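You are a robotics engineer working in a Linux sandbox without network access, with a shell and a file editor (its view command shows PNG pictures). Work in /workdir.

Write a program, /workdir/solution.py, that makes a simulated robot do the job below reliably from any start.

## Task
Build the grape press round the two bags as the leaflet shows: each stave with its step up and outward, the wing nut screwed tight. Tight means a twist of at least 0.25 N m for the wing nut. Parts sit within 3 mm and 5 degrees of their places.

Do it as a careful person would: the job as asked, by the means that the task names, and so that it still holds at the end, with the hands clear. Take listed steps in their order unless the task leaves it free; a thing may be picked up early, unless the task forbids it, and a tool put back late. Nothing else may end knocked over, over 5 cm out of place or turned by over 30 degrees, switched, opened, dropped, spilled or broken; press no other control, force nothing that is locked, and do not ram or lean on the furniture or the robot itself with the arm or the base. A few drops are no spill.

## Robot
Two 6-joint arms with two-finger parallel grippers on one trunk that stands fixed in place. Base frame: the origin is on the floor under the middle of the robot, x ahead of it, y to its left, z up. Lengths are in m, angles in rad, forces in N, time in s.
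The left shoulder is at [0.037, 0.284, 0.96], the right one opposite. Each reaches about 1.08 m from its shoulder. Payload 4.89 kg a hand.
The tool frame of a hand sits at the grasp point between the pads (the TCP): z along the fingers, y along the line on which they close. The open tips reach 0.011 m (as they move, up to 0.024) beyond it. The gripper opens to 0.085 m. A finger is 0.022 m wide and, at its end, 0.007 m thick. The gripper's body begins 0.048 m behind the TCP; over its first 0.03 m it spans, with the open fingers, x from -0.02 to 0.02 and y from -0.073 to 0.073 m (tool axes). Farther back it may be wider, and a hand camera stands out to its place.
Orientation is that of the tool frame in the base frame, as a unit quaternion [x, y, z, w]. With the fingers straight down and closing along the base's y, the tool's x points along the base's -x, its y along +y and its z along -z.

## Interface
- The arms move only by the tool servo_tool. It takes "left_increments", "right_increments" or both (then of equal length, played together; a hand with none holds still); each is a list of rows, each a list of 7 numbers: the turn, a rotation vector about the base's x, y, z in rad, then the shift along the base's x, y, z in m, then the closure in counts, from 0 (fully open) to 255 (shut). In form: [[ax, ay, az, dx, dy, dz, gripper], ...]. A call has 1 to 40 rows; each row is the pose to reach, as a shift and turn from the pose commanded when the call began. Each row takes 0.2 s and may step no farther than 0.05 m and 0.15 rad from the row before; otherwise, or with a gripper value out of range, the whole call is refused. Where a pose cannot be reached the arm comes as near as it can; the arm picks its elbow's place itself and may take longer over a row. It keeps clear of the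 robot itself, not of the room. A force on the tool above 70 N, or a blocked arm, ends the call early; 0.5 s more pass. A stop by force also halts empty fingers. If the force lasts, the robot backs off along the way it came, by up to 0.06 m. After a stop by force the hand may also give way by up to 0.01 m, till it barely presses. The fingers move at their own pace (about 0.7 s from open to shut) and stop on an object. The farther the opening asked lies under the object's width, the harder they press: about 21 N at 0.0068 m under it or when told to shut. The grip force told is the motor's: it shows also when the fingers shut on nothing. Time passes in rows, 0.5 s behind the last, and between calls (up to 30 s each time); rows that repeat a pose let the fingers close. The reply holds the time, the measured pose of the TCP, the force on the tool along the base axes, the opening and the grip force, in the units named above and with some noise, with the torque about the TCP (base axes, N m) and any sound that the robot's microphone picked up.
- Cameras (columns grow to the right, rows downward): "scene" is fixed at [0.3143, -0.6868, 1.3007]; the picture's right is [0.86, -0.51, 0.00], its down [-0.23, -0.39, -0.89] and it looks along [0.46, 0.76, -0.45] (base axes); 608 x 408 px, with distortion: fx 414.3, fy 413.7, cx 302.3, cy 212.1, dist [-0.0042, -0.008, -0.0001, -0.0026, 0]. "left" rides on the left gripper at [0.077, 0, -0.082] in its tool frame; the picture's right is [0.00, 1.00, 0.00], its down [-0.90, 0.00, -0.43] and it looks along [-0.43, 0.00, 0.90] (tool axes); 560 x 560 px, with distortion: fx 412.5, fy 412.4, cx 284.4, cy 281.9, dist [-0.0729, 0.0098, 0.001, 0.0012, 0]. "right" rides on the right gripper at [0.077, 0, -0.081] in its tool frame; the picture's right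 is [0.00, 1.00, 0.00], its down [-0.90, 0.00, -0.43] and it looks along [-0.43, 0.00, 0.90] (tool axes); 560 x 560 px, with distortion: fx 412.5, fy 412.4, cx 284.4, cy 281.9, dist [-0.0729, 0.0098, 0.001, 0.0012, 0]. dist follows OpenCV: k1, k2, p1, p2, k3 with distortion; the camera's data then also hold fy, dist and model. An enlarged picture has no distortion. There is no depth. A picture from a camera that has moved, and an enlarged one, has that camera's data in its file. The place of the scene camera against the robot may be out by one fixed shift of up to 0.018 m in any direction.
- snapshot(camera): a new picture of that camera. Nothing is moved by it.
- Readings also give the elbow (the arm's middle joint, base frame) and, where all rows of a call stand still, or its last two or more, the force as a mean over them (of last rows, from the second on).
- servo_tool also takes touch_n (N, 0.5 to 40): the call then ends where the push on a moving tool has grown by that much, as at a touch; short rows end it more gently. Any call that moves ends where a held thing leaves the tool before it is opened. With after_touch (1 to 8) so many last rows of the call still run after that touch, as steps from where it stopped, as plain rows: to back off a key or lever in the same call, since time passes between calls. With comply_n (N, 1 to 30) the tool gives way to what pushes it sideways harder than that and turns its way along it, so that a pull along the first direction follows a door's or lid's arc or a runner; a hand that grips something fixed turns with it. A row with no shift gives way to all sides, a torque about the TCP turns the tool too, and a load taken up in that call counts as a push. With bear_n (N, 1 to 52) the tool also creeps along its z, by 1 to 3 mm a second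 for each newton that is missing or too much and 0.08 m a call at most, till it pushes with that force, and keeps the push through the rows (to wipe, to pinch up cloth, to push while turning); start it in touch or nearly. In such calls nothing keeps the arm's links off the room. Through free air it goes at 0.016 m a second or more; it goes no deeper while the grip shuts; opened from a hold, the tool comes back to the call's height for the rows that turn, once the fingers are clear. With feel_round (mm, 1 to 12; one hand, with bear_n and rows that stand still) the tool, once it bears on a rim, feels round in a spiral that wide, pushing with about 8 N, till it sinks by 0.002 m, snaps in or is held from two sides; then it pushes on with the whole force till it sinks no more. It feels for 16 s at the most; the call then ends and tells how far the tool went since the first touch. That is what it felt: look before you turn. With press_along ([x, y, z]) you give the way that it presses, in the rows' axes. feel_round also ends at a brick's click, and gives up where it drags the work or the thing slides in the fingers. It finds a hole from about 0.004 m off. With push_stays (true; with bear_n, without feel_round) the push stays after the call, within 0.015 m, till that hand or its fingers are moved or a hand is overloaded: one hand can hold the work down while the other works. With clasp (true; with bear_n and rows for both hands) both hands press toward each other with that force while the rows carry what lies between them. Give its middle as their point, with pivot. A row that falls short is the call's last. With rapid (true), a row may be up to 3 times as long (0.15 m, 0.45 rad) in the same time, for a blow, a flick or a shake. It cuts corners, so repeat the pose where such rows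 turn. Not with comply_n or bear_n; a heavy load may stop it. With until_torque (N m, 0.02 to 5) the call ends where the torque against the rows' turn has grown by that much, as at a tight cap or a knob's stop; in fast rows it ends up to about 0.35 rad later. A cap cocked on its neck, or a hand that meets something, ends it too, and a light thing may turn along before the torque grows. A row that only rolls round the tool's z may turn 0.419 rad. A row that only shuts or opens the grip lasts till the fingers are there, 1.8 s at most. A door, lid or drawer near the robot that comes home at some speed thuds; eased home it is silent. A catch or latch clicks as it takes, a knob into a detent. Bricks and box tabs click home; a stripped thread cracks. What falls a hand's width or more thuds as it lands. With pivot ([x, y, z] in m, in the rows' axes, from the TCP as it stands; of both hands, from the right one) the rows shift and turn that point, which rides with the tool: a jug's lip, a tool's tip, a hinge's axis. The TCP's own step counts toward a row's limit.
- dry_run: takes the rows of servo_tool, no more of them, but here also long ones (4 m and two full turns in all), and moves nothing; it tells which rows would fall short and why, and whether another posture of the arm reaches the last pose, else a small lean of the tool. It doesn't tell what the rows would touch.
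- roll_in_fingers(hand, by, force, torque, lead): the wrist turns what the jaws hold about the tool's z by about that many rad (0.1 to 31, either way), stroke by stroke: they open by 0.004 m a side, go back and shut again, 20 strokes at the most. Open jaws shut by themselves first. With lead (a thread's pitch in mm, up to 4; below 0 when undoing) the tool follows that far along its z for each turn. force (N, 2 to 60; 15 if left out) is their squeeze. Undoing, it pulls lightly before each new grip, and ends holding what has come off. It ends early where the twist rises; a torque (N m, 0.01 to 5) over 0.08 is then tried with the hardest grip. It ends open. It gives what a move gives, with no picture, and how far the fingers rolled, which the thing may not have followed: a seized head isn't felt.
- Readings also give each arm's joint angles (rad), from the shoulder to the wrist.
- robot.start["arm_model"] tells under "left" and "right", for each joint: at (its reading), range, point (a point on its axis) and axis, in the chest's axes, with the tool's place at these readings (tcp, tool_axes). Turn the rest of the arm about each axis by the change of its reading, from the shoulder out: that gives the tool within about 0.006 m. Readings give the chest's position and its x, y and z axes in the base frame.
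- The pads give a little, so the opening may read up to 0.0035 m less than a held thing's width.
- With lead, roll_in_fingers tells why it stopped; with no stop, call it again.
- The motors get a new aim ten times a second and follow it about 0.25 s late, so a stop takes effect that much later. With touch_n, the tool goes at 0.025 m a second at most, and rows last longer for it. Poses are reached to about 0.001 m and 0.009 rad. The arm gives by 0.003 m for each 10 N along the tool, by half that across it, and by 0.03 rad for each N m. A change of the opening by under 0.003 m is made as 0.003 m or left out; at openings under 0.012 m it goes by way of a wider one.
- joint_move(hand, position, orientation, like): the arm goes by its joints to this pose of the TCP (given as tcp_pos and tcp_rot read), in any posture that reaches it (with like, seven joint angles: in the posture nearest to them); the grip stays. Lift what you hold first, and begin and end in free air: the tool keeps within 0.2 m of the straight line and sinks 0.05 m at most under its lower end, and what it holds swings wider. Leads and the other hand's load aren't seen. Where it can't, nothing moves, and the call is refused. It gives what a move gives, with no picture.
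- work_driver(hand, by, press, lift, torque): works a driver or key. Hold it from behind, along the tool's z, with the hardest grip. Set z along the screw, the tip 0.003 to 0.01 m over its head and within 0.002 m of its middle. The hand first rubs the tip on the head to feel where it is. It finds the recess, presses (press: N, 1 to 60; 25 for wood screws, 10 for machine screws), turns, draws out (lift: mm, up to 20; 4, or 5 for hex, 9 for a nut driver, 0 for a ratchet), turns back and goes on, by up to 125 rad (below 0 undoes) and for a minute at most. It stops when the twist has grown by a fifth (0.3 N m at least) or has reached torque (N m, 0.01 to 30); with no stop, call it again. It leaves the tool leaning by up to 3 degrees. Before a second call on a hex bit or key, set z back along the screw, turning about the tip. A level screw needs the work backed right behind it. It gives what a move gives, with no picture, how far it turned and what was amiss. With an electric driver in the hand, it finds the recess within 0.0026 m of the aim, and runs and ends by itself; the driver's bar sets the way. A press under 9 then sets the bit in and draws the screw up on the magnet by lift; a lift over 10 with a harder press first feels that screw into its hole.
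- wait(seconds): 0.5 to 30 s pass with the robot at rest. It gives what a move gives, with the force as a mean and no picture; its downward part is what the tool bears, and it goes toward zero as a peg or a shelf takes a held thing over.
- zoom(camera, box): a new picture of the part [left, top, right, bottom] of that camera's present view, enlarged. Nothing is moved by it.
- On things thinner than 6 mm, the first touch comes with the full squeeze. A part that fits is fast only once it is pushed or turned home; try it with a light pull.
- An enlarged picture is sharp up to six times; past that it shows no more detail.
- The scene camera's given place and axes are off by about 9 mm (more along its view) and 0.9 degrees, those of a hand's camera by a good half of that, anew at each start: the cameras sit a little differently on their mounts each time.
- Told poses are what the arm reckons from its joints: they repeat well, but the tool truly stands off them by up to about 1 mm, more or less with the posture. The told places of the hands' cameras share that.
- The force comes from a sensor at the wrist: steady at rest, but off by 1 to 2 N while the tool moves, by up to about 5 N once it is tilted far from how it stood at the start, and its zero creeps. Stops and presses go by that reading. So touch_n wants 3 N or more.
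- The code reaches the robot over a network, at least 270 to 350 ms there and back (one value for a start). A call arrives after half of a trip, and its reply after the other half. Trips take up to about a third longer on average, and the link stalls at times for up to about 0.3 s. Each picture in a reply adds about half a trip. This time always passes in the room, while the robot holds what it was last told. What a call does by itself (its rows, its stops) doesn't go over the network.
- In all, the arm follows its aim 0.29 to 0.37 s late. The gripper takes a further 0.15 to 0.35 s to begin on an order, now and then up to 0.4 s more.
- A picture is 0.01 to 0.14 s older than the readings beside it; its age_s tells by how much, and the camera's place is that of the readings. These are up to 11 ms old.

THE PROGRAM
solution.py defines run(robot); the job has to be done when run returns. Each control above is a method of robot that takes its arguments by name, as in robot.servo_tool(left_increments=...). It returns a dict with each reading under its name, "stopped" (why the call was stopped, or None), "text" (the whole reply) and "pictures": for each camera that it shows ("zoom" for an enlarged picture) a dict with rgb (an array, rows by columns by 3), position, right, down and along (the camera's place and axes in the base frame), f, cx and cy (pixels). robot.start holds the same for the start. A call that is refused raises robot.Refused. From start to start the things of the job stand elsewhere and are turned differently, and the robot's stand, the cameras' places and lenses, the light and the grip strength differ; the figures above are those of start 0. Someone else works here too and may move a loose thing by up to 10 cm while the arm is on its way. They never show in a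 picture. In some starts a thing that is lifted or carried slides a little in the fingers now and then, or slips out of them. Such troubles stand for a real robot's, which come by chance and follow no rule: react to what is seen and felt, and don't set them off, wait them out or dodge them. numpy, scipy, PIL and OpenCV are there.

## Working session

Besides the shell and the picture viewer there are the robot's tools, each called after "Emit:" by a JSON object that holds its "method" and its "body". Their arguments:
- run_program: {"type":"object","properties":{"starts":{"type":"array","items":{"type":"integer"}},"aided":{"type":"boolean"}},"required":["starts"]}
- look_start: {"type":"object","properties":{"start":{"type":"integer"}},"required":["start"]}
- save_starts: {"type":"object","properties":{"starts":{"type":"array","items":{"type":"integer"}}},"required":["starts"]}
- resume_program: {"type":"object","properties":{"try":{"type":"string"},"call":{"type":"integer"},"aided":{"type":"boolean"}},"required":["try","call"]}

Start 0 reads:
time_s: 0.0
left_tcp_pos: [0.5209, 0.206, 1.1986]
left_tcp_rot: [0.001, 1.0, -0.001, 0.0]
left_wrist_force: [0.0, 0.0, 0.0]
left_wrist_torque: [0.0, 0.0, 0.0]
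left_width: 0.0852
left_grip_force: 0.1
left_joint angles: [0.168, 0.003, 0.0, 1.424, 1.429, 1.569, 0.164]
left_elbow: [0.0612, 0.4132, 1.3849]
right_tcp_pos: [0.5178, -0.2143, 1.1506]
right_tcp_rot: [-0.001, 1.0, 0.0, 0.0]
right_wrist_force: [0.0, 0.0, 0.0]
right_wrist_torque: [0.0, 0.0, 0.0]
right_width: 0.0852
right_grip_force: 0.1
right_joint angles: [0.152, -0.019, 0.0, 1.571, 1.552, 1.571, 0.152]
right_elbow: [0.0511, -0.4139, 1.3849]
chest position: [-0.0001, 0.0002, 0.9601]
chest axes: [[1.0, -0.0002, 0.0], [0.0002, 1.0, 0.0], [0.0, 0.0, 1.0]]
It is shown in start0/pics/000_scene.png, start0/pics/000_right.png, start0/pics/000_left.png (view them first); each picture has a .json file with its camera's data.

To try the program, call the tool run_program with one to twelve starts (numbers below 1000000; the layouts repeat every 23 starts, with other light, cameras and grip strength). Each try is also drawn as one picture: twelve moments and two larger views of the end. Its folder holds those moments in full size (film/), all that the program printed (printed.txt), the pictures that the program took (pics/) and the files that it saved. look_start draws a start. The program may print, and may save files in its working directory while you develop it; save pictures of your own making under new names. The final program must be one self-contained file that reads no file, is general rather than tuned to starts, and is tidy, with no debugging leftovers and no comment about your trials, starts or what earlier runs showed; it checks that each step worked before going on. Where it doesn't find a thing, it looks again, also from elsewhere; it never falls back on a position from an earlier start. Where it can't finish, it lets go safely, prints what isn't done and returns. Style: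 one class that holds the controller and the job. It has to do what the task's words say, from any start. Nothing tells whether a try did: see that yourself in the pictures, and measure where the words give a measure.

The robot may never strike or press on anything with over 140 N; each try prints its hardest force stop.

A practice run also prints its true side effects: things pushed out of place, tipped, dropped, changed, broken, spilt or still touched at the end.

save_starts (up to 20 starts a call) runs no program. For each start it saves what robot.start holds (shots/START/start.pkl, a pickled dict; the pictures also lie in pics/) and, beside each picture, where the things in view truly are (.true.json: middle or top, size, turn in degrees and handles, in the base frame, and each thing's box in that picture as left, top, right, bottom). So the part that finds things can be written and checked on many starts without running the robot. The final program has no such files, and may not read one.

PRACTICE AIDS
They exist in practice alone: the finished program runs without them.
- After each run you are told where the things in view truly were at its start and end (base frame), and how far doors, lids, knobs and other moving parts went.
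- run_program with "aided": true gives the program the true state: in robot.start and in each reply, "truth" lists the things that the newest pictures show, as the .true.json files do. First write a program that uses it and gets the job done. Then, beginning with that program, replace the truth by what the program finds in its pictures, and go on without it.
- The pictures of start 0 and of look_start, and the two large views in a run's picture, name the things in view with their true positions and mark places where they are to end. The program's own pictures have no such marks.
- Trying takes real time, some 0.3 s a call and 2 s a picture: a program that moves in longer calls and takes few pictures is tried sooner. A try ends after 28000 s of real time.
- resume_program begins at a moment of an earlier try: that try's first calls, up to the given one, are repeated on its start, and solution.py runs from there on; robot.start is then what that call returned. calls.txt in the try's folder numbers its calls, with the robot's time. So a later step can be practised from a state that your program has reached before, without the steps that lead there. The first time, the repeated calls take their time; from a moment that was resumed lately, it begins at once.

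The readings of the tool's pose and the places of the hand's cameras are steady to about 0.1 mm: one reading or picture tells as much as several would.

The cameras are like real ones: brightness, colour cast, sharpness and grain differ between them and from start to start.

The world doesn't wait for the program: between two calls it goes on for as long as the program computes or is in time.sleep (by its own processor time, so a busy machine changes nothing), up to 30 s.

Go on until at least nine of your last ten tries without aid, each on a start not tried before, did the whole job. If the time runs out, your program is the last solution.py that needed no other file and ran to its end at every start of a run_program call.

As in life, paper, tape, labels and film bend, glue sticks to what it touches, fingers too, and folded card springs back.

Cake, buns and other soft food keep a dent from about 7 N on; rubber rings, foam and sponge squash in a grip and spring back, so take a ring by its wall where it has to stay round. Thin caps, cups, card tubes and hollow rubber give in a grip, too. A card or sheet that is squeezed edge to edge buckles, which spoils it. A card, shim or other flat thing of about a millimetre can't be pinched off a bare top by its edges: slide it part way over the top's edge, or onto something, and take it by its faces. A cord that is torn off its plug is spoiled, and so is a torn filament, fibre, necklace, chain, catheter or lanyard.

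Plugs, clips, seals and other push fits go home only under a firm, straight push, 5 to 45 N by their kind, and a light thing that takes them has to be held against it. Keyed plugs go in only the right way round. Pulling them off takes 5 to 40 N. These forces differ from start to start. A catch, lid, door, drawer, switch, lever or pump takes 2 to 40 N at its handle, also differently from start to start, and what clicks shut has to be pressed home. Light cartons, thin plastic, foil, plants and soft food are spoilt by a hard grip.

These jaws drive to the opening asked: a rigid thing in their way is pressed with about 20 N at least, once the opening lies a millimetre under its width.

```bash
cd /workdir; ls -laR . | head -50; cat start0/pics/*.json; nproc; free -g; python3 -c "import cv2, scipy, numpy; print(cv2.__version__, scipy.__version__, numpy.__version__)"; pip list 2>/dev/null
```

```text
.:
total 16
drwxr-xr-x  4 agent agent 4096 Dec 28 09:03 .
drwxr-xr-x 22 root  root  4096 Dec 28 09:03 ..
drwxr-xr-x  2 agent agent 4096 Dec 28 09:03 pics
drwxr-xr-x  3 agent agent 4096 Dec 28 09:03 start0

./pics:
total 8
drwxr-xr-x 2 agent agent 4096 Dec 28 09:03 .
drwxr-xr-x 4 agent agent 4096 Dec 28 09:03 ..

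./start0:
total 12
drwxr-xr-x 3 agent agent 4096 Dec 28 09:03 .
drwxr-xr-x 4 agent agent 4096 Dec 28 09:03 ..
drwxr-xr-x 2 agent agent 4096 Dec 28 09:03 pics

./start0/pics:
total 1116
drwxr-xr-x 2 agent agent   4096 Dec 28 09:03 .
drwxr-xr-x 3 agent agent   4096 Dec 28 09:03 ..
-rw-r--r-- 1 agent agent    274 Jan  1  1970 000_left.json
-rw-r--r-- 1 agent agent 372126 Jan  1  1970 000_left.png
-rw-r--r-- 1 agent agent    273 Jan  1  1970 000_right.json
-rw-r--r-- 1 agent agent 433247 Jan  1  1970 000_right.png
-rw-r--r-- 1 agent agent    278 Jan  1  1970 000_scene.json
-rw-r--r-- 1 agent agent 311398 Jan  1  1970 000_scene.png
{"position": [0.4442, 0.2069, 1.2802], "right": [0.0039, 1.0, -0.0032], "down": [0.9022, -0.0022, 0.4314], "along": [0.4314, -0.0046, -0.9022], "f": 412.5, "cx": 284.4, "cy": 281.9, "fy": 412.4, "dist": [-0.0729, 0.0098, 0.001, 0.0012, 0], "model": "radial", "age_s": 0.037}{"position": [0.4404, -0.2141, 1.2319], "right": [0.0008, 1.0, -0.0029], "down": [0.9019, 0.0005, 0.4319], "along": [0.4319, -0.003, -0.9019], "f": 412.5, "cx": 284.4, "cy": 281.9, "fy": 412.4, "dist": [-0.0729, 0.0098, 0.001, 0.0012, 0], "model": "radial", "age_s": 0.032}{"position": [0.3143, -0.6868, 1.3007], "right": [0.8573, -0.5147, 0.0], "down": [-0.2337, -0.3893, -0.891], "along": [0.4586, 0.7639, -0.4541], "f": 414.3, "cx": 302.3, "cy": 212.1, "fy": 413.7, "dist": [-0.0042, -0.008, -0.0001, -0.0026, 0], "model": "radial", "age_s": 0.027}2
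               total        used        free      shared  buff/cache   available
Mem:               3           0           3           0           0           3
Swap:              0           0           0
4.12.0 1.16.1 2.3.5
```

View /workdir/start0/pics/000_scene.png

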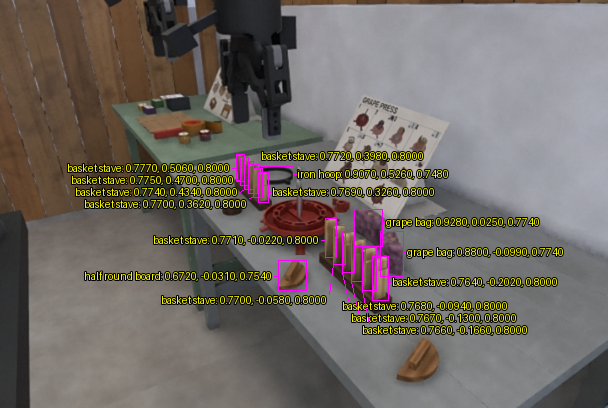

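View /workdir/start0/pics/000_right.png

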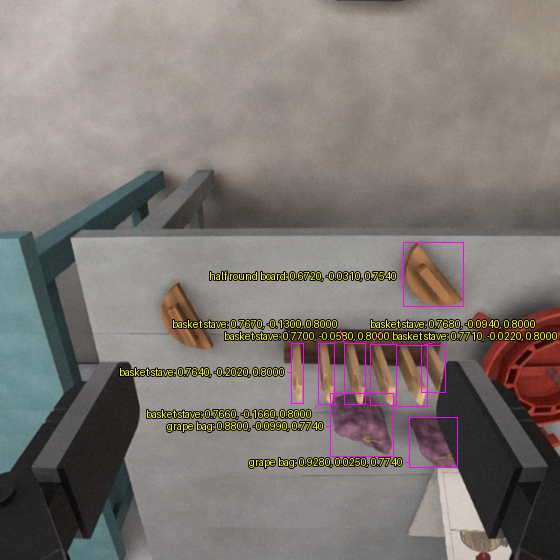

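View /workdir/start0/pics/000_left.png

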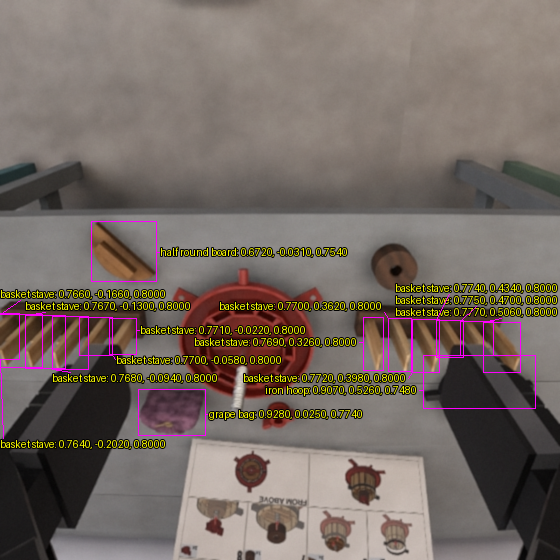

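Emit:
{"method": "save_starts", "body": {"starts": [0,1,2,3,4,5,6,7,8,9,10,11,12,13,14,15,16,17,18,19]}}

```text
shots/0: start.pkl, pics/000_scene.true.json, pics/000_right.true.json, pics/000_left.true.json
shots/1: start.pkl, pics/000_scene.true.json, pics/000_right.true.json, pics/000_left.true.json
shots/2: start.pkl, pics/000_scene.true.json, pics/000_right.true.json, pics/000_left.true.json
shots/3: start.pkl, pics/000_scene.true.json, pics/000_right.true.json, pics/000_left.true.json
shots/4: start.pkl, pics/000_scene.true.json, pics/000_right.true.json, pics/000_left.true.json
shots/5: start.pkl, pics/000_scene.true.json, pics/000_right.true.json, pics/000_left.true.json
shots/6: start.pkl, pics/000_scene.true.json, pics/000_right.true.json, pics/000_left.true.json
shots/7: start.pkl, pics/000_scene.true.json, pics/000_right.true.json, pics/000_left.true.json
shots/8: start.pkl, pics/000_scene.true.json, pics/000_right.true.json, pics/000_left.true.json
shots/9: start.pkl, pics/000_scene.true.json, pics/000_right.true.json, pics/000_left.true.json
shots/10: start.pkl, pics/000_scene.true.json, pics/000_right.true.json, pics/000_left.true.json
shots/11: start.pkl, pics/000_scene.true.json, pics/000_right.true.json, pics/000_left.true.json
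shots/12: start.pkl, pics/000_scene.true.json, pics/000_right.true.json, pics/000_left.true.json
shots/13: start.pkl, pics/000_scene.true.json, pics/000_right.true.json, pics/000_left.true.json
shots/14: start.pkl, pics/000_scene.true.json, pics/000_right.true.json, pics/000_left.true.json
shots/15: start.pkl, pics/000_scene.true.json, pics/000_right.true.json, pics/000_left.true.json
shots/16: start.pkl, pics/000_scene.true.json, pics/000_right.true.json, pics/000_left.true.json
shots/17: start.pkl, pics/000_scene.true.json, pics/000_right.true.json, pics/000_left.true.json
shots/18: start.pkl, pics/000_scene.true.json, pics/000_right.true.json, pics/000_left.true.json
shots/19: start.pkl, pics/000_scene.true.json, pics/000_right.true.json, pics/000_left.true.json
```

Emit:
{"method": "look_start", "body": {"start": 1}}

```text
time_s: 0.0
left_tcp_pos: [0.5315, 0.1794, 1.163]
left_tcp_rot: [0.0, 1.0, 0.0, 0.0]
left_wrist_force: [0.0, 0.0, 0.0]
left_wrist_torque: [0.0, 0.0, 0.0]
left_width: 0.0851
left_grip_force: 0.0
left_joint angles: [0.216, 0.049, 0.0, 1.47, 1.518, 1.571, 0.216]
left_elbow: [0.079, 0.4088, 1.385]
right_tcp_pos: [0.5139, -0.2237, 1.1428]
right_tcp_rot: [0.0, 1.0, 0.0, 0.0]
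right_wrist_force: [0.0, 0.0, 0.0]
right_wrist_torque: [0.0, 0.0, 0.0]
right_width: 0.0851
right_grip_force: 0.1
right_joint angles: [0.134, -0.037, 0.0, 1.607, 1.571, 1.571, 0.134]
right_elbow: [0.0431, -0.4151, 1.385]
chest position: [-0.0001, -0.0001, 0.9598]
chest axes: [[1.0, -0.0002, 0.0], [0.0002, 1.0, 0.0], [0.0, 0.0, 1.0]]
pictures: runs/002_start1/pics/000_scene.png, runs/002_start1/pics/000_right.png, runs/002_start1/pics/000_left.png
```

```bash
cd /workdir; cat shots/0/pics/000_scene.true.json; echo; cat shots/0/pics/000_left.true.json | head -c 3000; python3 -c "
import pickle
d=pickle.load(open('shots/0/start.pkl','rb'))
for k,v in d.items():
    if k!='pictures': print(k, v)
print({k:list(v.keys()) for k,v in d['pictures'].items()})
"
```

```text
{"time_s": 0.0, "things": [{"name": "grape bag", "centre": [0.88, -0.099, 0.774], "size": [0.099, 0.041, 0.068], "yaw": 60.0, "tilt": 0, "foot_top_z": [0.74, 0.808], "box": [380, 231, 403, 276]}, {"name": "grape bag", "centre": [0.928, 0.025, 0.774], "size": [0.099, 0.041, 0.068], "yaw": -91.0, "tilt": 0, "foot_top_z": [0.74, 0.808], "box": [354, 209, 382, 246]}, {"name": "basket stave", "centre": [0.777, 0.506, 0.8], "size": [0.025, 0.01, 0.108], "yaw": 177.0, "tilt": 0, "foot_top_z": [0.746, 0.854], "box": [236, 154, 244, 181]}, {"name": "basket stave", "centre": [0.775, 0.47, 0.8], "size": [0.025, 0.01, 0.108], "yaw": 177.0, "tilt": 0, "foot_top_z": [0.746, 0.854], "box": [240, 157, 248, 185]}, {"name": "basket stave", "centre": [0.774, 0.434, 0.8], "size": [0.025, 0.01, 0.108], "yaw": 177.0, "tilt": 0, "foot_top_z": [0.746, 0.854], "box": [244, 161, 253, 189]}, {"name": "basket stave", "centre": [0.772, 0.398, 0.8], "size": [0.025, 0.01, 0.108], "yaw": 177.0, "tilt": 0, "foot_top_z": [0.746, 0.854], "box":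 [248, 164, 257, 193]}, {"name": "basket stave", "centre": [0.77, 0.362, 0.8], "size": [0.025, 0.01, 0.108], "yaw": 177.0, "tilt": 0, "foot_top_z": [0.746, 0.854], "box": [253, 168, 262, 197]}, {"name": "basket stave", "centre": [0.769, 0.326, 0.8], "size": [0.025, 0.01, 0.108], "yaw": 177.0, "tilt": 0, "foot_top_z": [0.746, 0.854], "box": [258, 172, 268, 202]}, {"name": "basket stave", "centre": [0.771, -0.022, 0.8], "size": [0.025, 0.01, 0.108], "yaw": -2.0, "tilt": 0, "foot_top_z": [0.746, 0.854], "box": [325, 218, 336, 257]}, {"name": "basket stave", "centre": [0.77, -0.058, 0.8], "size": [0.025, 0.01, 0.108], "yaw": -2.0, "tilt": 0, "foot_top_z": [0.746, 0.854], "box": [333, 225, 345, 264]}, {"name": "basket stave", "centre": [0.768, -0.094, 0.8], "size": [0.025, 0.01, 0.108], "yaw": -2.0, "tilt": 0, "foot_top_z": [0.746, 0.854], "box": [342, 231, 354, 272]}, {"name": "basket stave", "centre": [0.767, -0.13, 0.8], "size": [0.025, 0.01, 0.108], "yaw": -2.0, "tilt": 0, "foot_top_z": [0.746, 0.854], "box": [351, 239, 365, 281]}, {"name": "basket stave", "centre": [0.766, -0.166, 0.8], "size": [0.025, 0.01, 0.108], "yaw": -2.0, "tilt": 0, "foot_top_z": [0.746, 0.854], "box": [362, 247, 376, 290]}, {"name": "basket stave", "centre": [0.764, -0.202, 0.8], "size": [0.025, 0.01, 0.108], "yaw": -2.0, "tilt": 0, "foot_top_z": [0.746, 0.854], "box": [372, 256, 388, 300]}, {"name": "iron hoop", "centre": [0.907, 0.526, 0.748], "size": [0.18, 0.134, 0.016], "yaw": -83.0, "tilt": 0, "foot_top_z": [0.74, 0.756], "box": [259, 166, 293, 185]}, {"name": "half round board", "centre": [0.672, -0.031, 0.754], "size": [0.106, 0.045, 0.028], "yaw": -138.0, "tilt": 0, "foot_top_z": [0.74, 0.768], "box": [278, 260, 306, 290]}]}
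{"time_s": 0.0, "things": [{"name": "grape bag", "centre": [0.88, -0.099, 0.774], "size": [0.099, 0.041, 0.068], "yaw": 60.0, "tilt": 0, "foot_top_z": [0.74, 0.808]}, {"name": "grape bag", "centre": [0.928, 0.025, 0.774], "size": [0.099, 0.041, 0.068], "yaw": -91.0, "tilt": 0, "foot_top_z": [0.74, 0.808], "box": [138, 389, 205, 435]}, {"name": "basket stave", "centre": [0.777, 0.506, 0.8], "size": [0.025, 0.01, 0.108], "yaw": 177.0, "tilt": 0, "foot_top_z": [0.746, 0.854], "box": [483, 322, 520, 372]}, {"name": "basket stave", "centre": [0.775, 0.47, 0.8], "size": [0.025, 0.01, 0.108], "yaw": 177.0, "tilt": 0, "foot_top_z": [0.746, 0.854], "box": [460, 321, 493, 355]}, {"name": "basket stave", "centre": [0.774, 0.434, 0.8], "size": [0.025, 0.01, 0.108], "yaw": 177.0, "tilt": 0, "foot_top_z": [0.746, 0.854], "box": [436, 320, 463, 357]}, {"name": "basket stave", "centre": [0.772, 0.398, 0.8], "size": [0.025, 0.01, 0.108], "yaw": 177.0, "tilt": 0, "foot_top_z": [0.746, 0.854], "box": [412, 319, 439, 372]}, {"name": "basket stave", "centre": [0.77, 0.362, 0.8], "size": [0.025, 0.01, 0.108], "yaw": 177.0, "tilt": 0, "foot_top_z": [0.746, 0.854], "box": [388, 318, 411, 371]}, {"name": "basket stave", "centre": [0.769, 0.326, 0.8], "size": [0.025, 0.01, 0.108], "yaw": 177.0, "tilt": 0, "foot_top_z": [0.746, 0.854], "box": [363, 317, 383, 370]}, {"name": "basket stave", "centre": [0.771, -0.022, 0.8], "size": [0.025, 0.01, 0.108], "yaw": -2.0, "tilt": 0, "foot_top_z": [0.746, 0.854], "box": [109, 318, 136, 354]}, {"name": "basket stave", "centre": [0.77, -0.058, 0.8], "size": [0.025, 0.01, 0.108], "yaw": -2.0, "tilt": 0, "foot_top_z": [0.746, 0.854], "box": [79, 317, 112, 355]}, {"name": "basket stave", "centre": [0.768, -0.094, 0.8], "size": [0.025, 0.01, 0.108], "yaw": -2.0,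 "tilt": 0, "foot_top_z": [0.746, 0.854], "box": [52, 316, 88, 369]}, {"name": "basket stave", "centre": [0.767, -0.13, 0.8], "size": [0.025, 0.01, 0.108], "yaw": -2.0, "tilt": 0, "foot_top_z": [0.746, 0.854], "box": [25, 315, 65, 368]}, {"name": "basket stave", "centre": [0.766, -0.166, 0.8], "size": [0.025, 0.01, 0.108], "yaw": -2.0, "tilt": 0, "foot_top_z": [0.746, 0.854], "box": [-1, 314, 42, 367]}, {"name": "basket stave", "centre": [0.764, -0.202, 0.8], "size": [0.025, 0.01, 0.108], "yaw": -2.0, "tilt": 0, "foot_top_z": [0.746, 0.854], "box": [-13, 313, 19, 359]}, {"name": "iron hoop", "centre": [0.907, 0.526, 0.748], "size": [0.18, 0.134, 0.016], "yaw": -83.0, "tilt": 0, "foot_top_z": [0.74, 0.756], "box": [423, 355, 535, 408]}, {"name": "half round board", "centre": [0.672, -0.031, 0.754], "size": [0.106, 0.045, 0.028], "yaw": -138.0, "tilt": 0, "foot_top_z": [0.74, 0.768], "box": [91, 221, 156, 281]}]}stopped None
text time_s: 0.0
left_tcp_pos: [0.5209, 0.206, 1.1986]
left_tcp_rot: [0.001, 1.0, -0.001, 0.0]
left_wrist_force: [0.0, 0.0, 0.0]
left_wrist_torque: [0.0, 0.0, 0.0]
left_width: 0.0852
left_grip_force: 0.1
left_joint angles: [0.168, 0.003, 0.0, 1.424, 1.429, 1.569, 0.164]
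left_elbow: [0.0612, 0.4132, 1.3849]
right_tcp_pos: [0.5178, -0.2143, 1.1506]
right_tcp_rot: [-0.001, 1.0, 0.0, 0.0]
right_wrist_force: [0.0, 0.0, 0.0]
right_wrist_torque: [0.0, 0.0, 0.0]
right_width: 0.0852
right_grip_force: 0.1
right_joint angles: [0.152, -0.019, 0.0, 1.571, 1.552, 1.571, 0.152]
right_elbow: [0.0511, -0.4139, 1.3849]
chest position: [-0.0001, 0.0002, 0.9601]
chest axes: [[1.0, -0.0002, 0.0], [0.0002, 1.0, 0.0], [0.0, 0.0, 1.0]]
time_s 0.0
left_tcp_pos [0.5209, 0.206, 1.1986]
left_tcp_rot [0.001, 1.0, -0.001, 0.0]
left_wrist_force [0.0, 0.0, 0.0]
left_wrist_torque [0.0, 0.0, 0.0]
left_width 0.0852
left_grip_force 0.1
left_joint angles [0.168, 0.003, 0.0, 1.424, 1.429, 1.569, 0.164]
left_elbow [0.0612, 0.4132, 1.3849]
right_tcp_pos [0.5178, -0.2143, 1.1506]
right_tcp_rot [-0.001, 1.0, 0.0, 0.0]
right_wrist_force [0.0, 0.0, 0.0]
right_wrist_torque [0.0, 0.0, 0.0]
right_width 0.0852
right_grip_force 0.1
right_joint angles [0.152, -0.019, 0.0, 1.571, 1.552, 1.571, 0.152]
right_elbow [0.0511, -0.4139, 1.3849]
chest position [-0.0001, 0.0002, 0.9601]
chest axes [[1.0, -0.0002, 0.0], [0.0002, 1.0, 0.0], [0.0, 0.0, 1.0]]
arm_model {'left': {'at': [0.16703, 0.00436, 0.0, 1.42384, 1.42855, 1.56975, 0.16493], 'range': [[-2.96706, 2.96706], [-1.65806, 1.95477], [0.0, 0.0], [0.03491, 2.86234], [-1.15192, 4.76475], [-2.96706, 2.96706], [-3.05433, 3.05433]], 'point': [[0.06, 0.42, 0.0], [0.0371, 0.2839, 0.0], [0.0371, 0.2839, 0.0], [0.0607, 0.4128, 0.425], [0.4433, 0.3483, 0.4807], [0.4222, 0.2231, 0.4807], [0.5208, 0.2063, 0.3807]], 'axis': [[0.0, 0.0, -1.0], [0.1662, 0.9861, 0.0], [0.0, 0.0, 0.0], [0.1662, 0.9861, 0.0], [-0.1662, -0.9861, 0.0], [0.9861, -0.1662, 0.0004], [-0.0002, 0.0011, 1.0]], 'slides': [False, False, False, False, False, False, False], 'tcp': [0.5208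, 0.2062, 0.2387], 'tool_axes': [[-1.0, 0.0021, -0.0002], [0.0021, 1.0, -0.0011], [0.0002, -0.0011, -1.0]]}, 'right': {'at': [0.15254, -0.01955, 0.0, 1.57062, 1.55177, 1.57132, 0.15149], 'range': [[-2.96706, 2.96706], [-1.65806, 1.95477], [0.0, 0.0], [0.03491, 2.86234], [-1.15192, 4.76475], [-2.96706, 2.96706], [-3.05433, 3.05433]], 'point': [[0.06, -0.42, 0.0], [0.039, -0.2836, 0.0], [0.039, -0.2836, 0.0], [0.0508, -0.4143, 0.4249], [0.4381, -0.3548, 0.4326], [0.4188, -0.2293, 0.4326], [0.5177, -0.2141, 0.3327]], 'axis': [[0.0, 0.0, 1.0], [-0.152, 0.9884, 0.0], [0.0, 0.0, 0.0], [-0.152, 0.9884, 0.0], [0.152, -0.9884, 0.0], [-0.9884, -0.152, -0.0006], [0.0006, -0.0004, -1.0]], 'slides': [False, False, False, False, False, False, False], 'tcp': [0.5178, -0.2142, 0.1906], 'tool_axes': [[-1.0, -0.0011, -0.0006], [-0.0011, 1.0, -0.0004], [0.0006, -0.0004, -1.0]]}}
{'scene': ['position', 'right', 'down', 'along', 'f', 'cx', 'cy', 'fy', 'dist', 'model', 'age_s', 'rgb'], 'right': ['position', 'right', 'down', 'along', 'f', 'cx', 'cy', 'fy', 'dist', 'model', 'age_s', 'rgb'], 'left': ['position', 'right', 'down', 'along', 'f', 'cx', 'cy', 'fy', 'dist', 'model', 'age_s', 'rgb']}
```

View /workdir/runs/002_start1/pics/000_scene.png

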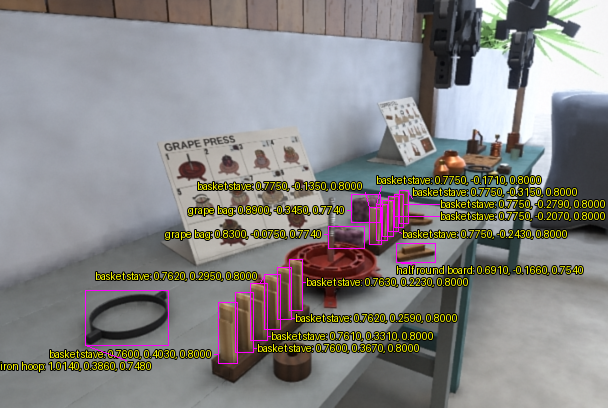

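```bash
cd /workdir; mkdir -p dev; cat > dev/sheet.py <<'E'
import pickle, numpy as np, cv2, json
for cam in ['scene','left','right']:
    ims=[]
    for s in range(20):
        d=pickle.load(open(f'shots/{s}/start.pkl','rb'))
        im=d['pictures'][cam]['rgb'].copy()
        im=cv2.resize(im,(400,int(400*im.shape[0]/im.shape[1])),interpolation=cv2.INTER_AREA)
        cv2.putText(im,str(s),(5,20),0,0.7,(255,255,0),2)
        ims.append(im)
    S=np.vstack([np.hstack(ims[i*5:i*5+5]) for i in range(4)])
    cv2.imwrite(f'dev/sheet_{cam}.png',S[...,::-1])
for s in range(20):
    d=pickle.load(open(f'shots/{s}/start.pkl','rb'))
    th={}
    for cam in ['scene','left','right']:
        for t in json.load(open(f'shots/{s}/pics/000_{cam}.true.json'))['things']:
            th[(t['name'],tuple(t['centre']))]=t
    print(s,d['pictures']['scene']['position'],d['pictures']['scene']['rgb'].shape,d['pictures']['left']['rgb'].shape,d['left_tcp_pos'],d['right_tcp_pos'],d['chest position'])
    for k,t in th.items():
        if t['name']!='basket stave': print('   ',t['name'],t['centre'],t['size'],t['yaw'])
    st=[t for t in th.values() if t['name']=='basket stave']
    print('    staves',len(st),[(t['centre'][0],t['centre'][1],t['yaw']) for t in sorted(st,key=lambda t:t['centre'][1])], st[0]['size'], st[0]['foot_top_z'])
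E
python3 dev/sheet.py
```

```text
0 [ 0.3143 -0.6868  1.3007] (408, 608, 3) (560, 560, 3) [0.5209, 0.206, 1.1986] [0.5178, -0.2143, 1.1506] [-0.0001, 0.0002, 0.9601]
    grape bag [0.88, -0.099, 0.774] [0.099, 0.041, 0.068] 60.0
    grape bag [0.928, 0.025, 0.774] [0.099, 0.041, 0.068] -91.0
    iron hoop [0.907, 0.526, 0.748] [0.18, 0.134, 0.016] -83.0
    half round board [0.672, -0.031, 0.754] [0.106, 0.045, 0.028] -138.0
    staves 12 [(0.764, -0.202, -2.0), (0.766, -0.166, -2.0), (0.767, -0.13, -2.0), (0.768, -0.094, -2.0), (0.77, -0.058, -2.0), (0.771, -0.022, -2.0), (0.769, 0.326, 177.0), (0.77, 0.362, 177.0), (0.772, 0.398, 177.0), (0.774, 0.434, 177.0), (0.775, 0.47, 177.0), (0.777, 0.506, 177.0)] [0.025, 0.01, 0.108] [0.746, 0.854]
1 [0.3424 0.827  1.1963] (408, 608, 3) (560, 560, 3) [0.5315, 0.1794, 1.163] [0.5139, -0.2237, 1.1428] [-0.0001, -0.0001, 0.9598]
    grape bag [0.83, -0.075, 0.774] [0.099, 0.041, 0.068] 2.0
    grape bag [0.89, -0.345, 0.774] [0.099, 0.041, 0.068] 63.0
    iron hoop [1.014, 0.386, 0.748] [0.18, 0.134, 0.016] -84.0
    half round board [0.691, -0.166, 0.754] [0.106, 0.045, 0.028] -122.0
    staves 12 [(0.775, -0.315, 0.0), (0.775, -0.279, 0.0), (0.775, -0.243, 0.0), (0.775, -0.207, 0.0), (0.775, -0.171, 0.0), (0.775, -0.135, 0.0), (0.763, 0.223, -179.0), (0.762, 0.259, -179.0), (0.762, 0.295, -179.0), (0.761, 0.331, -179.0), (0.76, 0.367, -179.0), (0.76, 0.403, -179.0)] [0.025, 0.01, 0.108] [0.746, 0.854]
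2 [ 0.1518 -0.5618  1.3229] (408, 608, 3) (560, 560, 3) [0.5363, 0.1632, 1.1733] [0.4897, -0.2724, 1.1957] [-0.0001, -0.0001, 0.9599]
    grape bag [0.957, 0.042, 0.774] [0.099, 0.041, 0.068] 51.0
    grape bag [0.868, -0.363, 0.774] [0.099, 0.041, 0.068] -26.0
    iron hoop [0.93, 0.44, 0.748] [0.18, 0.134, 0.016] -51.0
    half round board [0.954, -0.172, 0.754] [0.106, 0.045, 0.028] 63.0
    staves 12 [(0.79, -0.269, 0.0), (0.79, -0.233, 0.0), (0.79, -0.197, 0.0), (0.791, -0.161, 0.0), (0.791, -0.125, 0.0), (0.791, -0.089, 0.0), (0.775, 0.235, 180.0), (0.775, 0.271, 180.0), (0.775, 0.307, 180.0), (0.775, 0.343, 180.0), (0.775, 0.379, 180.0), (0.775, 0.415, 180.0)] [0.025, 0.01, 0.108] [0.746, 0.854]
3 [ 0.1418 -0.6453  1.1538] (408, 608, 3) (560, 560, 3) [0.5262, 0.1934, 1.1264] [0.5375, -0.2819, 1.111] [0.0, 0.0001, 0.9601]
    grape bag [0.832, -0.049, 0.774] [0.099, 0.041, 0.068] -159.0
    grape bag [1.015, -0.245, 0.774] [0.099, 0.041, 0.068] 34.0
    iron hoop [0.965, 0.492, 0.748] [0.18, 0.134, 0.016] -175.0
    half round board [0.669, 0.062, 0.754] [0.106, 0.045, 0.028] 173.0
    staves 12 [(0.737, -0.213, 8.0), (0.732, -0.177, 8.0), (0.727, -0.142, 8.0), (0.722, -0.106, 8.0), (0.717, -0.07, 8.0), (0.711, -0.035, 8.0), (0.771, 0.283, 170.0), (0.777, 0.318, 170.0), (0.783, 0.354, 170.0), (0.79, 0.389, 170.0), (0.796, 0.425, 170.0), (0.802, 0.46, 170.0)] [0.025, 0.01, 0.108] [0.746, 0.854]
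4 [ 0.6134 -0.8109  1.2578] (408, 608, 3) (560, 560, 3) [0.5225, 0.2027, 1.1877] [0.5617, -0.3328, 1.2014] [-0.0001, -0.0001, 0.96]
    grape bag [0.893, -0.19, 0.774] [0.099, 0.041, 0.068] 150.0
    grape bag [0.827, -0.329, 0.774] [0.099, 0.041, 0.068] 52.0
    iron hoop [1.064, 0.399, 0.748] [0.18, 0.134, 0.016] 158.0
    half round board [0.884, -0.002, 0.754] [0.106, 0.045, 0.028] -88.0
    staves 12 [(0.739, -0.251, 10.0), (0.733, -0.216, 10.0), (0.727, -0.18, 10.0), (0.721, -0.145, 10.0), (0.715, -0.109, 10.0), (0.709, -0.074, 10.0), (0.755, 0.333, 154.0), (0.771, 0.365, 154.0), (0.787, 0.397, 154.0), (0.803, 0.43, 154.0), (0.819, 0.462, 154.0), (0.835, 0.494, 154.0)] [0.025, 0.01, 0.108] [0.746, 0.854]
5 [-0.0527  1.4999  1.6168] (408, 608, 3) (560, 560, 3) [0.5582, 0.2604, 1.1114] [0.5401, -0.2711, 1.1141] [-0.0001, -0.0001, 0.9602]
    grape bag [0.976, -0.142, 0.774] [0.099, 0.041, 0.068] -121.0
    grape bag [0.968, 0.032, 0.774] [0.099, 0.041, 0.068] -78.0
    iron hoop [0.848, 0.427, 0.748] [0.18, 0.134, 0.016] 89.0
    half round board [0.666, 0.085, 0.754] [0.106, 0.045, 0.028] 92.0
    staves 12 [(0.776, -0.179, -3.0), (0.777, -0.143, -3.0), (0.779, -0.107, -3.0), (0.781, -0.071, -3.0), (0.782, -0.035, -3.0), (0.784, 0.001, -3.0), (0.672, 0.292, 162.0), (0.683, 0.326, 162.0), (0.694, 0.36, 162.0), (0.705, 0.395, 162.0), (0.716, 0.429, 162.0), (0.727, 0.463, 162.0)] [0.025, 0.01, 0.108] [0.746, 0.854]
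6 [0.2007 0.6954 1.1315] (408, 608, 3) (560, 560, 3) [0.47, 0.0636, 1.1278] [0.4641, -0.3133, 1.1312] [-0.0001, 0.0002, 0.9601]
    grape bag [0.934, -0.123, 0.774] [0.099, 0.041, 0.068] 114.0
    grape bag [0.657, -0.099, 0.774] [0.099, 0.041, 0.068] -92.0
    iron hoop [0.94, 0.104, 0.748] [0.18, 0.134, 0.016] 87.0
    half round board [0.953, -0.276, 0.754] [0.106, 0.045, 0.028] -138.0
    staves 12 [(0.857, -0.434, 20.0), (0.845, -0.4, 20.0), (0.833, -0.367, 20.0), (0.82, -0.333, 20.0), (0.808, -0.299, 20.0), (0.795, -0.265, 20.0), (0.767, 0.124, -171.0), (0.761, 0.16, -171.0), (0.756, 0.195, -171.0), (0.751, 0.231, -171.0), (0.745, 0.266, -171.0), (0.74, 0.302, -171.0)] [0.025, 0.01, 0.108] [0.746, 0.854]
7 [ 0.6359 -0.8318  1.3517] (408, 608, 3) (560, 560, 3) [0.4606, 0.1141, 1.1805] [0.5813, -0.389, 1.1164] [-0.0, 0.0001, 0.9599]
    grape bag [0.928, -0.387, 0.774] [0.099, 0.041, 0.068] -52.0
    grape bag [0.958, -0.195, 0.774] [0.099, 0.041, 0.068] 45.0
    iron hoop [1.026, 0.273, 0.748] [0.18, 0.134, 0.016] 34.0
    half round board [0.684, -0.053, 0.754] [0.106, 0.045, 0.028] 115.0
    staves 12 [(0.779, -0.351, -11.0), (0.786, -0.316, -11.0), (0.793, -0.281, -11.0), (0.8, -0.245, -11.0), (0.807, -0.21, -11.0), (0.814, -0.175, -11.0), (0.781, 0.28, -163.0), (0.77, 0.315, -163.0), (0.759, 0.349, -163.0), (0.749, 0.383, -163.0), (0.738, 0.418, -163.0), (0.727, 0.452, -163.0)] [0.025, 0.01, 0.108] [0.746, 0.854]
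8 [0.3146 0.797  1.2392] (408, 608, 3) (560, 560, 3) [0.5407, 0.1476, 1.1199] [0.5702, -0.2202, 1.1149] [-0.0, 0.0, 0.96]
    grape bag [1.001, -0.062, 0.774] [0.099, 0.041, 0.068] 88.0
    grape bag [0.993, -0.38, 0.774] [0.099, 0.041, 0.068] 49.0
    iron hoop [0.945, 0.371, 0.748] [0.18, 0.134, 0.016] 101.0
    half round board [0.728, -0.147, 0.754] [0.106, 0.045, 0.028] -136.0
    staves 12 [(0.847, -0.273, 5.0), (0.844, -0.237, 5.0), (0.841, -0.201, 5.0), (0.838, -0.165, 5.0), (0.835, -0.129, 5.0), (0.832, -0.093, 5.0), (0.78, 0.185, 180.0), (0.781, 0.221, 180.0), (0.781, 0.257, 180.0), (0.781, 0.293, 180.0), (0.781, 0.329, 180.0), (0.782, 0.365, 180.0)] [0.025, 0.01, 0.108] [0.746, 0.854]
9 [ 0.2686 -0.6279  1.3137] (408, 608, 3) (560, 560, 3) [0.4574, 0.1253, 1.193] [0.5133, -0.2261, 1.1579] [-0.0, 0.0, 0.96]
    grape bag [0.93, -0.147, 0.774] [0.099, 0.041, 0.068] -142.0
    grape bag [0.859, -0.3, 0.774] [0.099, 0.041, 0.068] 123.0
    iron hoop [0.948, 0.344, 0.748] [0.18, 0.134, 0.016] -86.0
    half round board [0.664, -0.009, 0.754] [0.106, 0.045, 0.028] -70.0
    staves 12 [(0.774, -0.281, 2.0), (0.773, -0.245, 2.0), (0.772, -0.209, 2.0), (0.771, -0.173, 2.0), (0.77, -0.137, 2.0), (0.769, -0.101, 2.0), (0.809, 0.179, 179.0), (0.809, 0.215, 179.0), (0.81, 0.251, 179.0), (0.811, 0.287, 179.0), (0.811, 0.323, 179.0), (0.812, 0.359, 179.0)] [0.025, 0.01, 0.108] [0.746, 0.854]
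10 [-0.0872  0.7971  1.3197] (408, 608, 3) (560, 560, 3) [0.5395, 0.1524, 1.1741] [0.527, -0.296, 1.1806] [0.0001, 0.0001, 0.96]
    grape bag [0.985, -0.163, 0.774] [0.099, 0.041, 0.068] 175.0
    grape bag [0.99, 0.034, 0.774] [0.099, 0.041, 0.068] -98.0
    iron hoop [0.95, 0.236, 0.748] [0.18, 0.134, 0.016] -80.0
    half round board [0.746, -0.171, 0.754] [0.106, 0.045, 0.028] -78.0
    staves 12 [(0.849, -0.241, 5.0), (0.846, -0.205, 5.0), (0.842, -0.169, 5.0), (0.839, -0.133, 5.0), (0.836, -0.097, 5.0), (0.833, -0.062, 5.0), (0.79, 0.231, 169.0), (0.797, 0.267, 169.0), (0.805, 0.302, 169.0), (0.812, 0.337, 169.0), (0.819, 0.373, 169.0), (0.826, 0.408, 169.0)] [0.025, 0.01, 0.108] [0.746, 0.854]
11 [0.2792 0.6924 1.211 ] (408, 608, 3) (560, 560, 3) [0.5254, 0.1951, 1.1336] [0.5442, -0.2547, 1.1556] [-0.0002, -0.0, 0.96]
    grape bag [0.986, -0.067, 0.774] [0.099, 0.041, 0.068] -67.0
    grape bag [0.907, -0.305, 0.774] [0.099, 0.041, 0.068] -76.0
    iron hoop [1.032, 0.315, 0.748] [0.18, 0.134, 0.016] -22.0
    half round board [0.708, -0.17, 0.754] [0.106, 0.045, 0.028] 84.0
    staves 12 [(0.792, -0.269, 0.0), (0.791, -0.233, 0.0), (0.791, -0.197, 0.0), (0.791, -0.161, 0.0), (0.79, -0.125, 0.0), (0.79, -0.089, 0.0), (0.804, 0.222, 177.0), (0.806, 0.258, 177.0), (0.808, 0.294, 177.0), (0.81, 0.33, 177.0), (0.812, 0.366, 177.0), (0.813, 0.402, 177.0)] [0.025, 0.01, 0.108] [0.746, 0.854]
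12 [-0.0327 -0.9737  1.3434] (408, 608, 3) (560, 560, 3) [0.539, 0.1523, 1.1562] [0.4794, -0.2909, 1.2062] [-0.0, 0.0001, 0.9599]
    grape bag [0.869, -0.095, 0.774] [0.099, 0.041, 0.068] -160.0
    grape bag [0.848, -0.434, 0.774] [0.099, 0.041, 0.068] -38.0
    iron hoop [0.908, 0.398, 0.748] [0.18, 0.134, 0.016] -176.0
    half round board [0.859, -0.245, 0.754] [0.106, 0.045, 0.028] 177.0
    staves 12 [(0.707, -0.216, 14.0), (0.699, -0.181, 14.0), (0.69, -0.147, 14.0), (0.682, -0.112, 14.0), (0.673, -0.077, 14.0), (0.665, -0.042, 14.0), (0.75, 0.229, 180.0), (0.75, 0.265, 180.0), (0.75, 0.301, 180.0), (0.75, 0.337, 180.0), (0.751, 0.373, 180.0), (0.751, 0.409, 180.0)] [0.025, 0.01, 0.108] [0.746, 0.854]
13 [0.2782 0.705  1.3648] (408, 608, 3) (560, 560, 3) [0.5313, 0.1789, 1.112] [0.4881, -0.2762, 1.2052] [0.0001, -0.0002, 0.9599]
    grape bag [0.938, -0.056, 0.774] [0.099, 0.041, 0.068] 135.0
    grape bag [0.903, -0.346, 0.774] [0.099, 0.041, 0.068] -96.0
    iron hoop [0.997, 0.384, 0.748] [0.18, 0.134, 0.016] 0.0
    half round board [0.805, -0.451, 0.754] [0.106, 0.045, 0.028] 104.0
    staves 12 [(0.779, -0.25, -13.0), (0.787, -0.215, -13.0), (0.795, -0.18, -13.0), (0.802, -0.145, -13.0), (0.81, -0.11, -13.0), (0.818, -0.075, -13.0), (0.674, 0.258, 155.0), (0.689, 0.291, 155.0), (0.704, 0.323, 155.0), (0.72, 0.356, 155.0), (0.735, 0.389, 155.0), (0.75, 0.421, 155.0)] [0.025, 0.01, 0.108] [0.746, 0.854]
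14 [-0.1592  0.9009  1.4136] (408, 608, 3) (560, 560, 3) [0.5227, 0.2025, 1.1171] [0.5073, -0.2385, 1.1996] [0.0001, -0.0001, 0.96]
    grape bag [0.73, -0.11, 0.774] [0.099, 0.041, 0.068] 90.0
    grape bag [0.97, -0.24, 0.774] [0.099, 0.041, 0.068] 172.0
    iron hoop [0.994, 0.424, 0.748] [0.18, 0.134, 0.016] -93.0
    half round board [0.68, 0.245, 0.754] [0.106, 0.045, 0.028] -85.0
    staves 12 [(0.798, -0.166, 2.0), (0.797, -0.13, 2.0), (0.795, -0.094, 2.0), (0.794, -0.059, 2.0), (0.792, -0.023, 2.0), (0.791, 0.013, 2.0), (0.764, 0.369, 171.0), (0.77, 0.405, 171.0), (0.776, 0.44, 171.0), (0.781, 0.476, 171.0), (0.787, 0.512, 171.0), (0.793, 0.547, 171.0)] [0.025, 0.01, 0.108] [0.746, 0.854]
15 [-0.1725  0.9862  1.3007] (408, 608, 3) (560, 560, 3) [0.5526, 0.3302, 1.1062] [0.5199, -0.2097, 1.1676] [-0.0001, 0.0001, 0.9599]
    grape bag [0.937, 0.092, 0.774] [0.099, 0.041, 0.068] 21.0
    grape bag [0.908, -0.052, 0.774] [0.099, 0.041, 0.068] -80.0
    iron hoop [0.967, 0.459, 0.748] [0.18, 0.134, 0.016] 130.0
    half round board [0.8, -0.206, 0.754] [0.106, 0.045, 0.028] 155.0
    staves 12 [(0.673, -0.093, 7.0), (0.668, -0.057, 7.0), (0.664, -0.021, 7.0), (0.659, 0.014, 7.0), (0.655, 0.05, 7.0), (0.651, 0.086, 7.0), (0.776, 0.312, 179.0), (0.777, 0.348, 179.0), (0.777, 0.384, 179.0), (0.778, 0.42, 179.0), (0.778, 0.456, 179.0), (0.779, 0.492, 179.0)] [0.025, 0.01, 0.108] [0.746, 0.854]
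16 [ 0.2127 -0.7287  1.2937] (408, 608, 3) (560, 560, 3) [0.6095, 0.2334, 1.1152] [0.4867, -0.2776, 1.2018] [0.0001, -0.0001, 0.96]
    grape bag [0.948, -0.124, 0.774] [0.099, 0.041, 0.068] 37.0
    grape bag [0.797, -0.403, 0.774] [0.099, 0.041, 0.068] -101.0
    iron hoop [0.933, 0.233, 0.748] [0.18, 0.134, 0.016] -3.0
    half round board [0.713, -0.33, 0.754] [0.106, 0.045, 0.028] 87.0
    staves 12 [(0.845, -0.271, -1.0), (0.845, -0.235, -1.0), (0.846, -0.199, -1.0), (0.847, -0.163, -1.0), (0.848, -0.127, -1.0), (0.849, -0.091, -1.0), (0.784, 0.187, -161.0), (0.773, 0.222, -161.0), (0.761, 0.256, -161.0), (0.75, 0.29, -161.0), (0.738, 0.324, -161.0), (0.726, 0.358, -161.0)] [0.025, 0.01, 0.108] [0.746, 0.854]
17 [0.1554 1.1832 1.3337] (408, 608, 3) (560, 560, 3) [0.5292, 0.1846, 1.1846] [0.5942, -0.3348, 1.12] [-0.0, 0.0, 0.96]
    grape bag [0.904, -0.096, 0.774] [0.099, 0.041, 0.068] 165.0
    grape bag [0.757, -0.438, 0.774] [0.099, 0.041, 0.068] 163.0
    iron hoop [0.92, 0.448, 0.748] [0.18, 0.134, 0.016] 120.0
    half round board [0.705, -0.159, 0.754] [0.106, 0.045, 0.028] 85.0
    staves 12 [(0.803, -0.3, 3.0), (0.801, -0.264, 3.0), (0.799, -0.228, 3.0), (0.798, -0.192, 3.0), (0.796, -0.156, 3.0), (0.794, -0.12, 3.0), (0.719, 0.262, 174.0), (0.722, 0.298, 174.0), (0.726, 0.334, 174.0), (0.729, 0.37, 174.0), (0.733, 0.406, 174.0), (0.736, 0.442, 174.0)] [0.025, 0.01, 0.108] [0.746, 0.854]
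18 [0.1228 0.6463 1.1253] (408, 608, 3) (560, 560, 3) [0.5713, 0.2589, 1.1795] [0.5748, -0.2285, 1.1368] [-0.0002, 0.0, 0.9599]
    grape bag [0.959, 0.098, 0.774] [0.099, 0.041, 0.068] 147.0
    grape bag [0.82, -0.377, 0.774] [0.099, 0.041, 0.068] -179.0
    iron hoop [0.95, 0.363, 0.748] [0.18, 0.134, 0.016] -18.0
    half round board [0.962, -0.026, 0.754] [0.106, 0.045, 0.028] 75.0
    staves 12 [(0.873, -0.299, 17.0), (0.863, -0.265, 17.0), (0.853, -0.23, 17.0), (0.843, -0.196, 17.0), (0.832, -0.161, 17.0), (0.822, -0.126, 17.0), (0.781, 0.259, -163.0), (0.77, 0.294, -163.0), (0.76, 0.328, -163.0), (0.749, 0.363, -163.0), (0.739, 0.397, -163.0), (0.729, 0.431, -163.0)] [0.025, 0.01, 0.108] [0.746, 0.854]
19 [ 0.022  -0.5852  1.1281] (408, 608, 3) (560, 560, 3) [0.4561, 0.1299, 1.2044] [0.4635, -0.3155, 1.19] [-0.0, 0.0001, 0.9599]
    grape bag [1.013, -0.276, 0.774] [0.099, 0.041, 0.068] 95.0
    grape bag [0.903, -0.06, 0.774] [0.099, 0.041, 0.068] 140.0
    iron hoop [1.015, 0.415, 0.748] [0.18, 0.134, 0.016] 0.0
    half round board [0.667, -0.059, 0.754] [0.106, 0.045, 0.028] 80.0
    staves 12 [(0.77, -0.325, -31.0), (0.788, -0.294, -31.0), (0.806, -0.263, -31.0), (0.825, -0.232, -31.0), (0.843, -0.201, -31.0), (0.861, -0.17, -31.0), (0.778, 0.197, -179.0), (0.777, 0.233, -179.0), (0.776, 0.269, -179.0), (0.776, 0.305, -179.0), (0.775, 0.341, -179.0), (0.774, 0.377, -179.0)] [0.025, 0.01, 0.108] [0.746, 0.854]
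```

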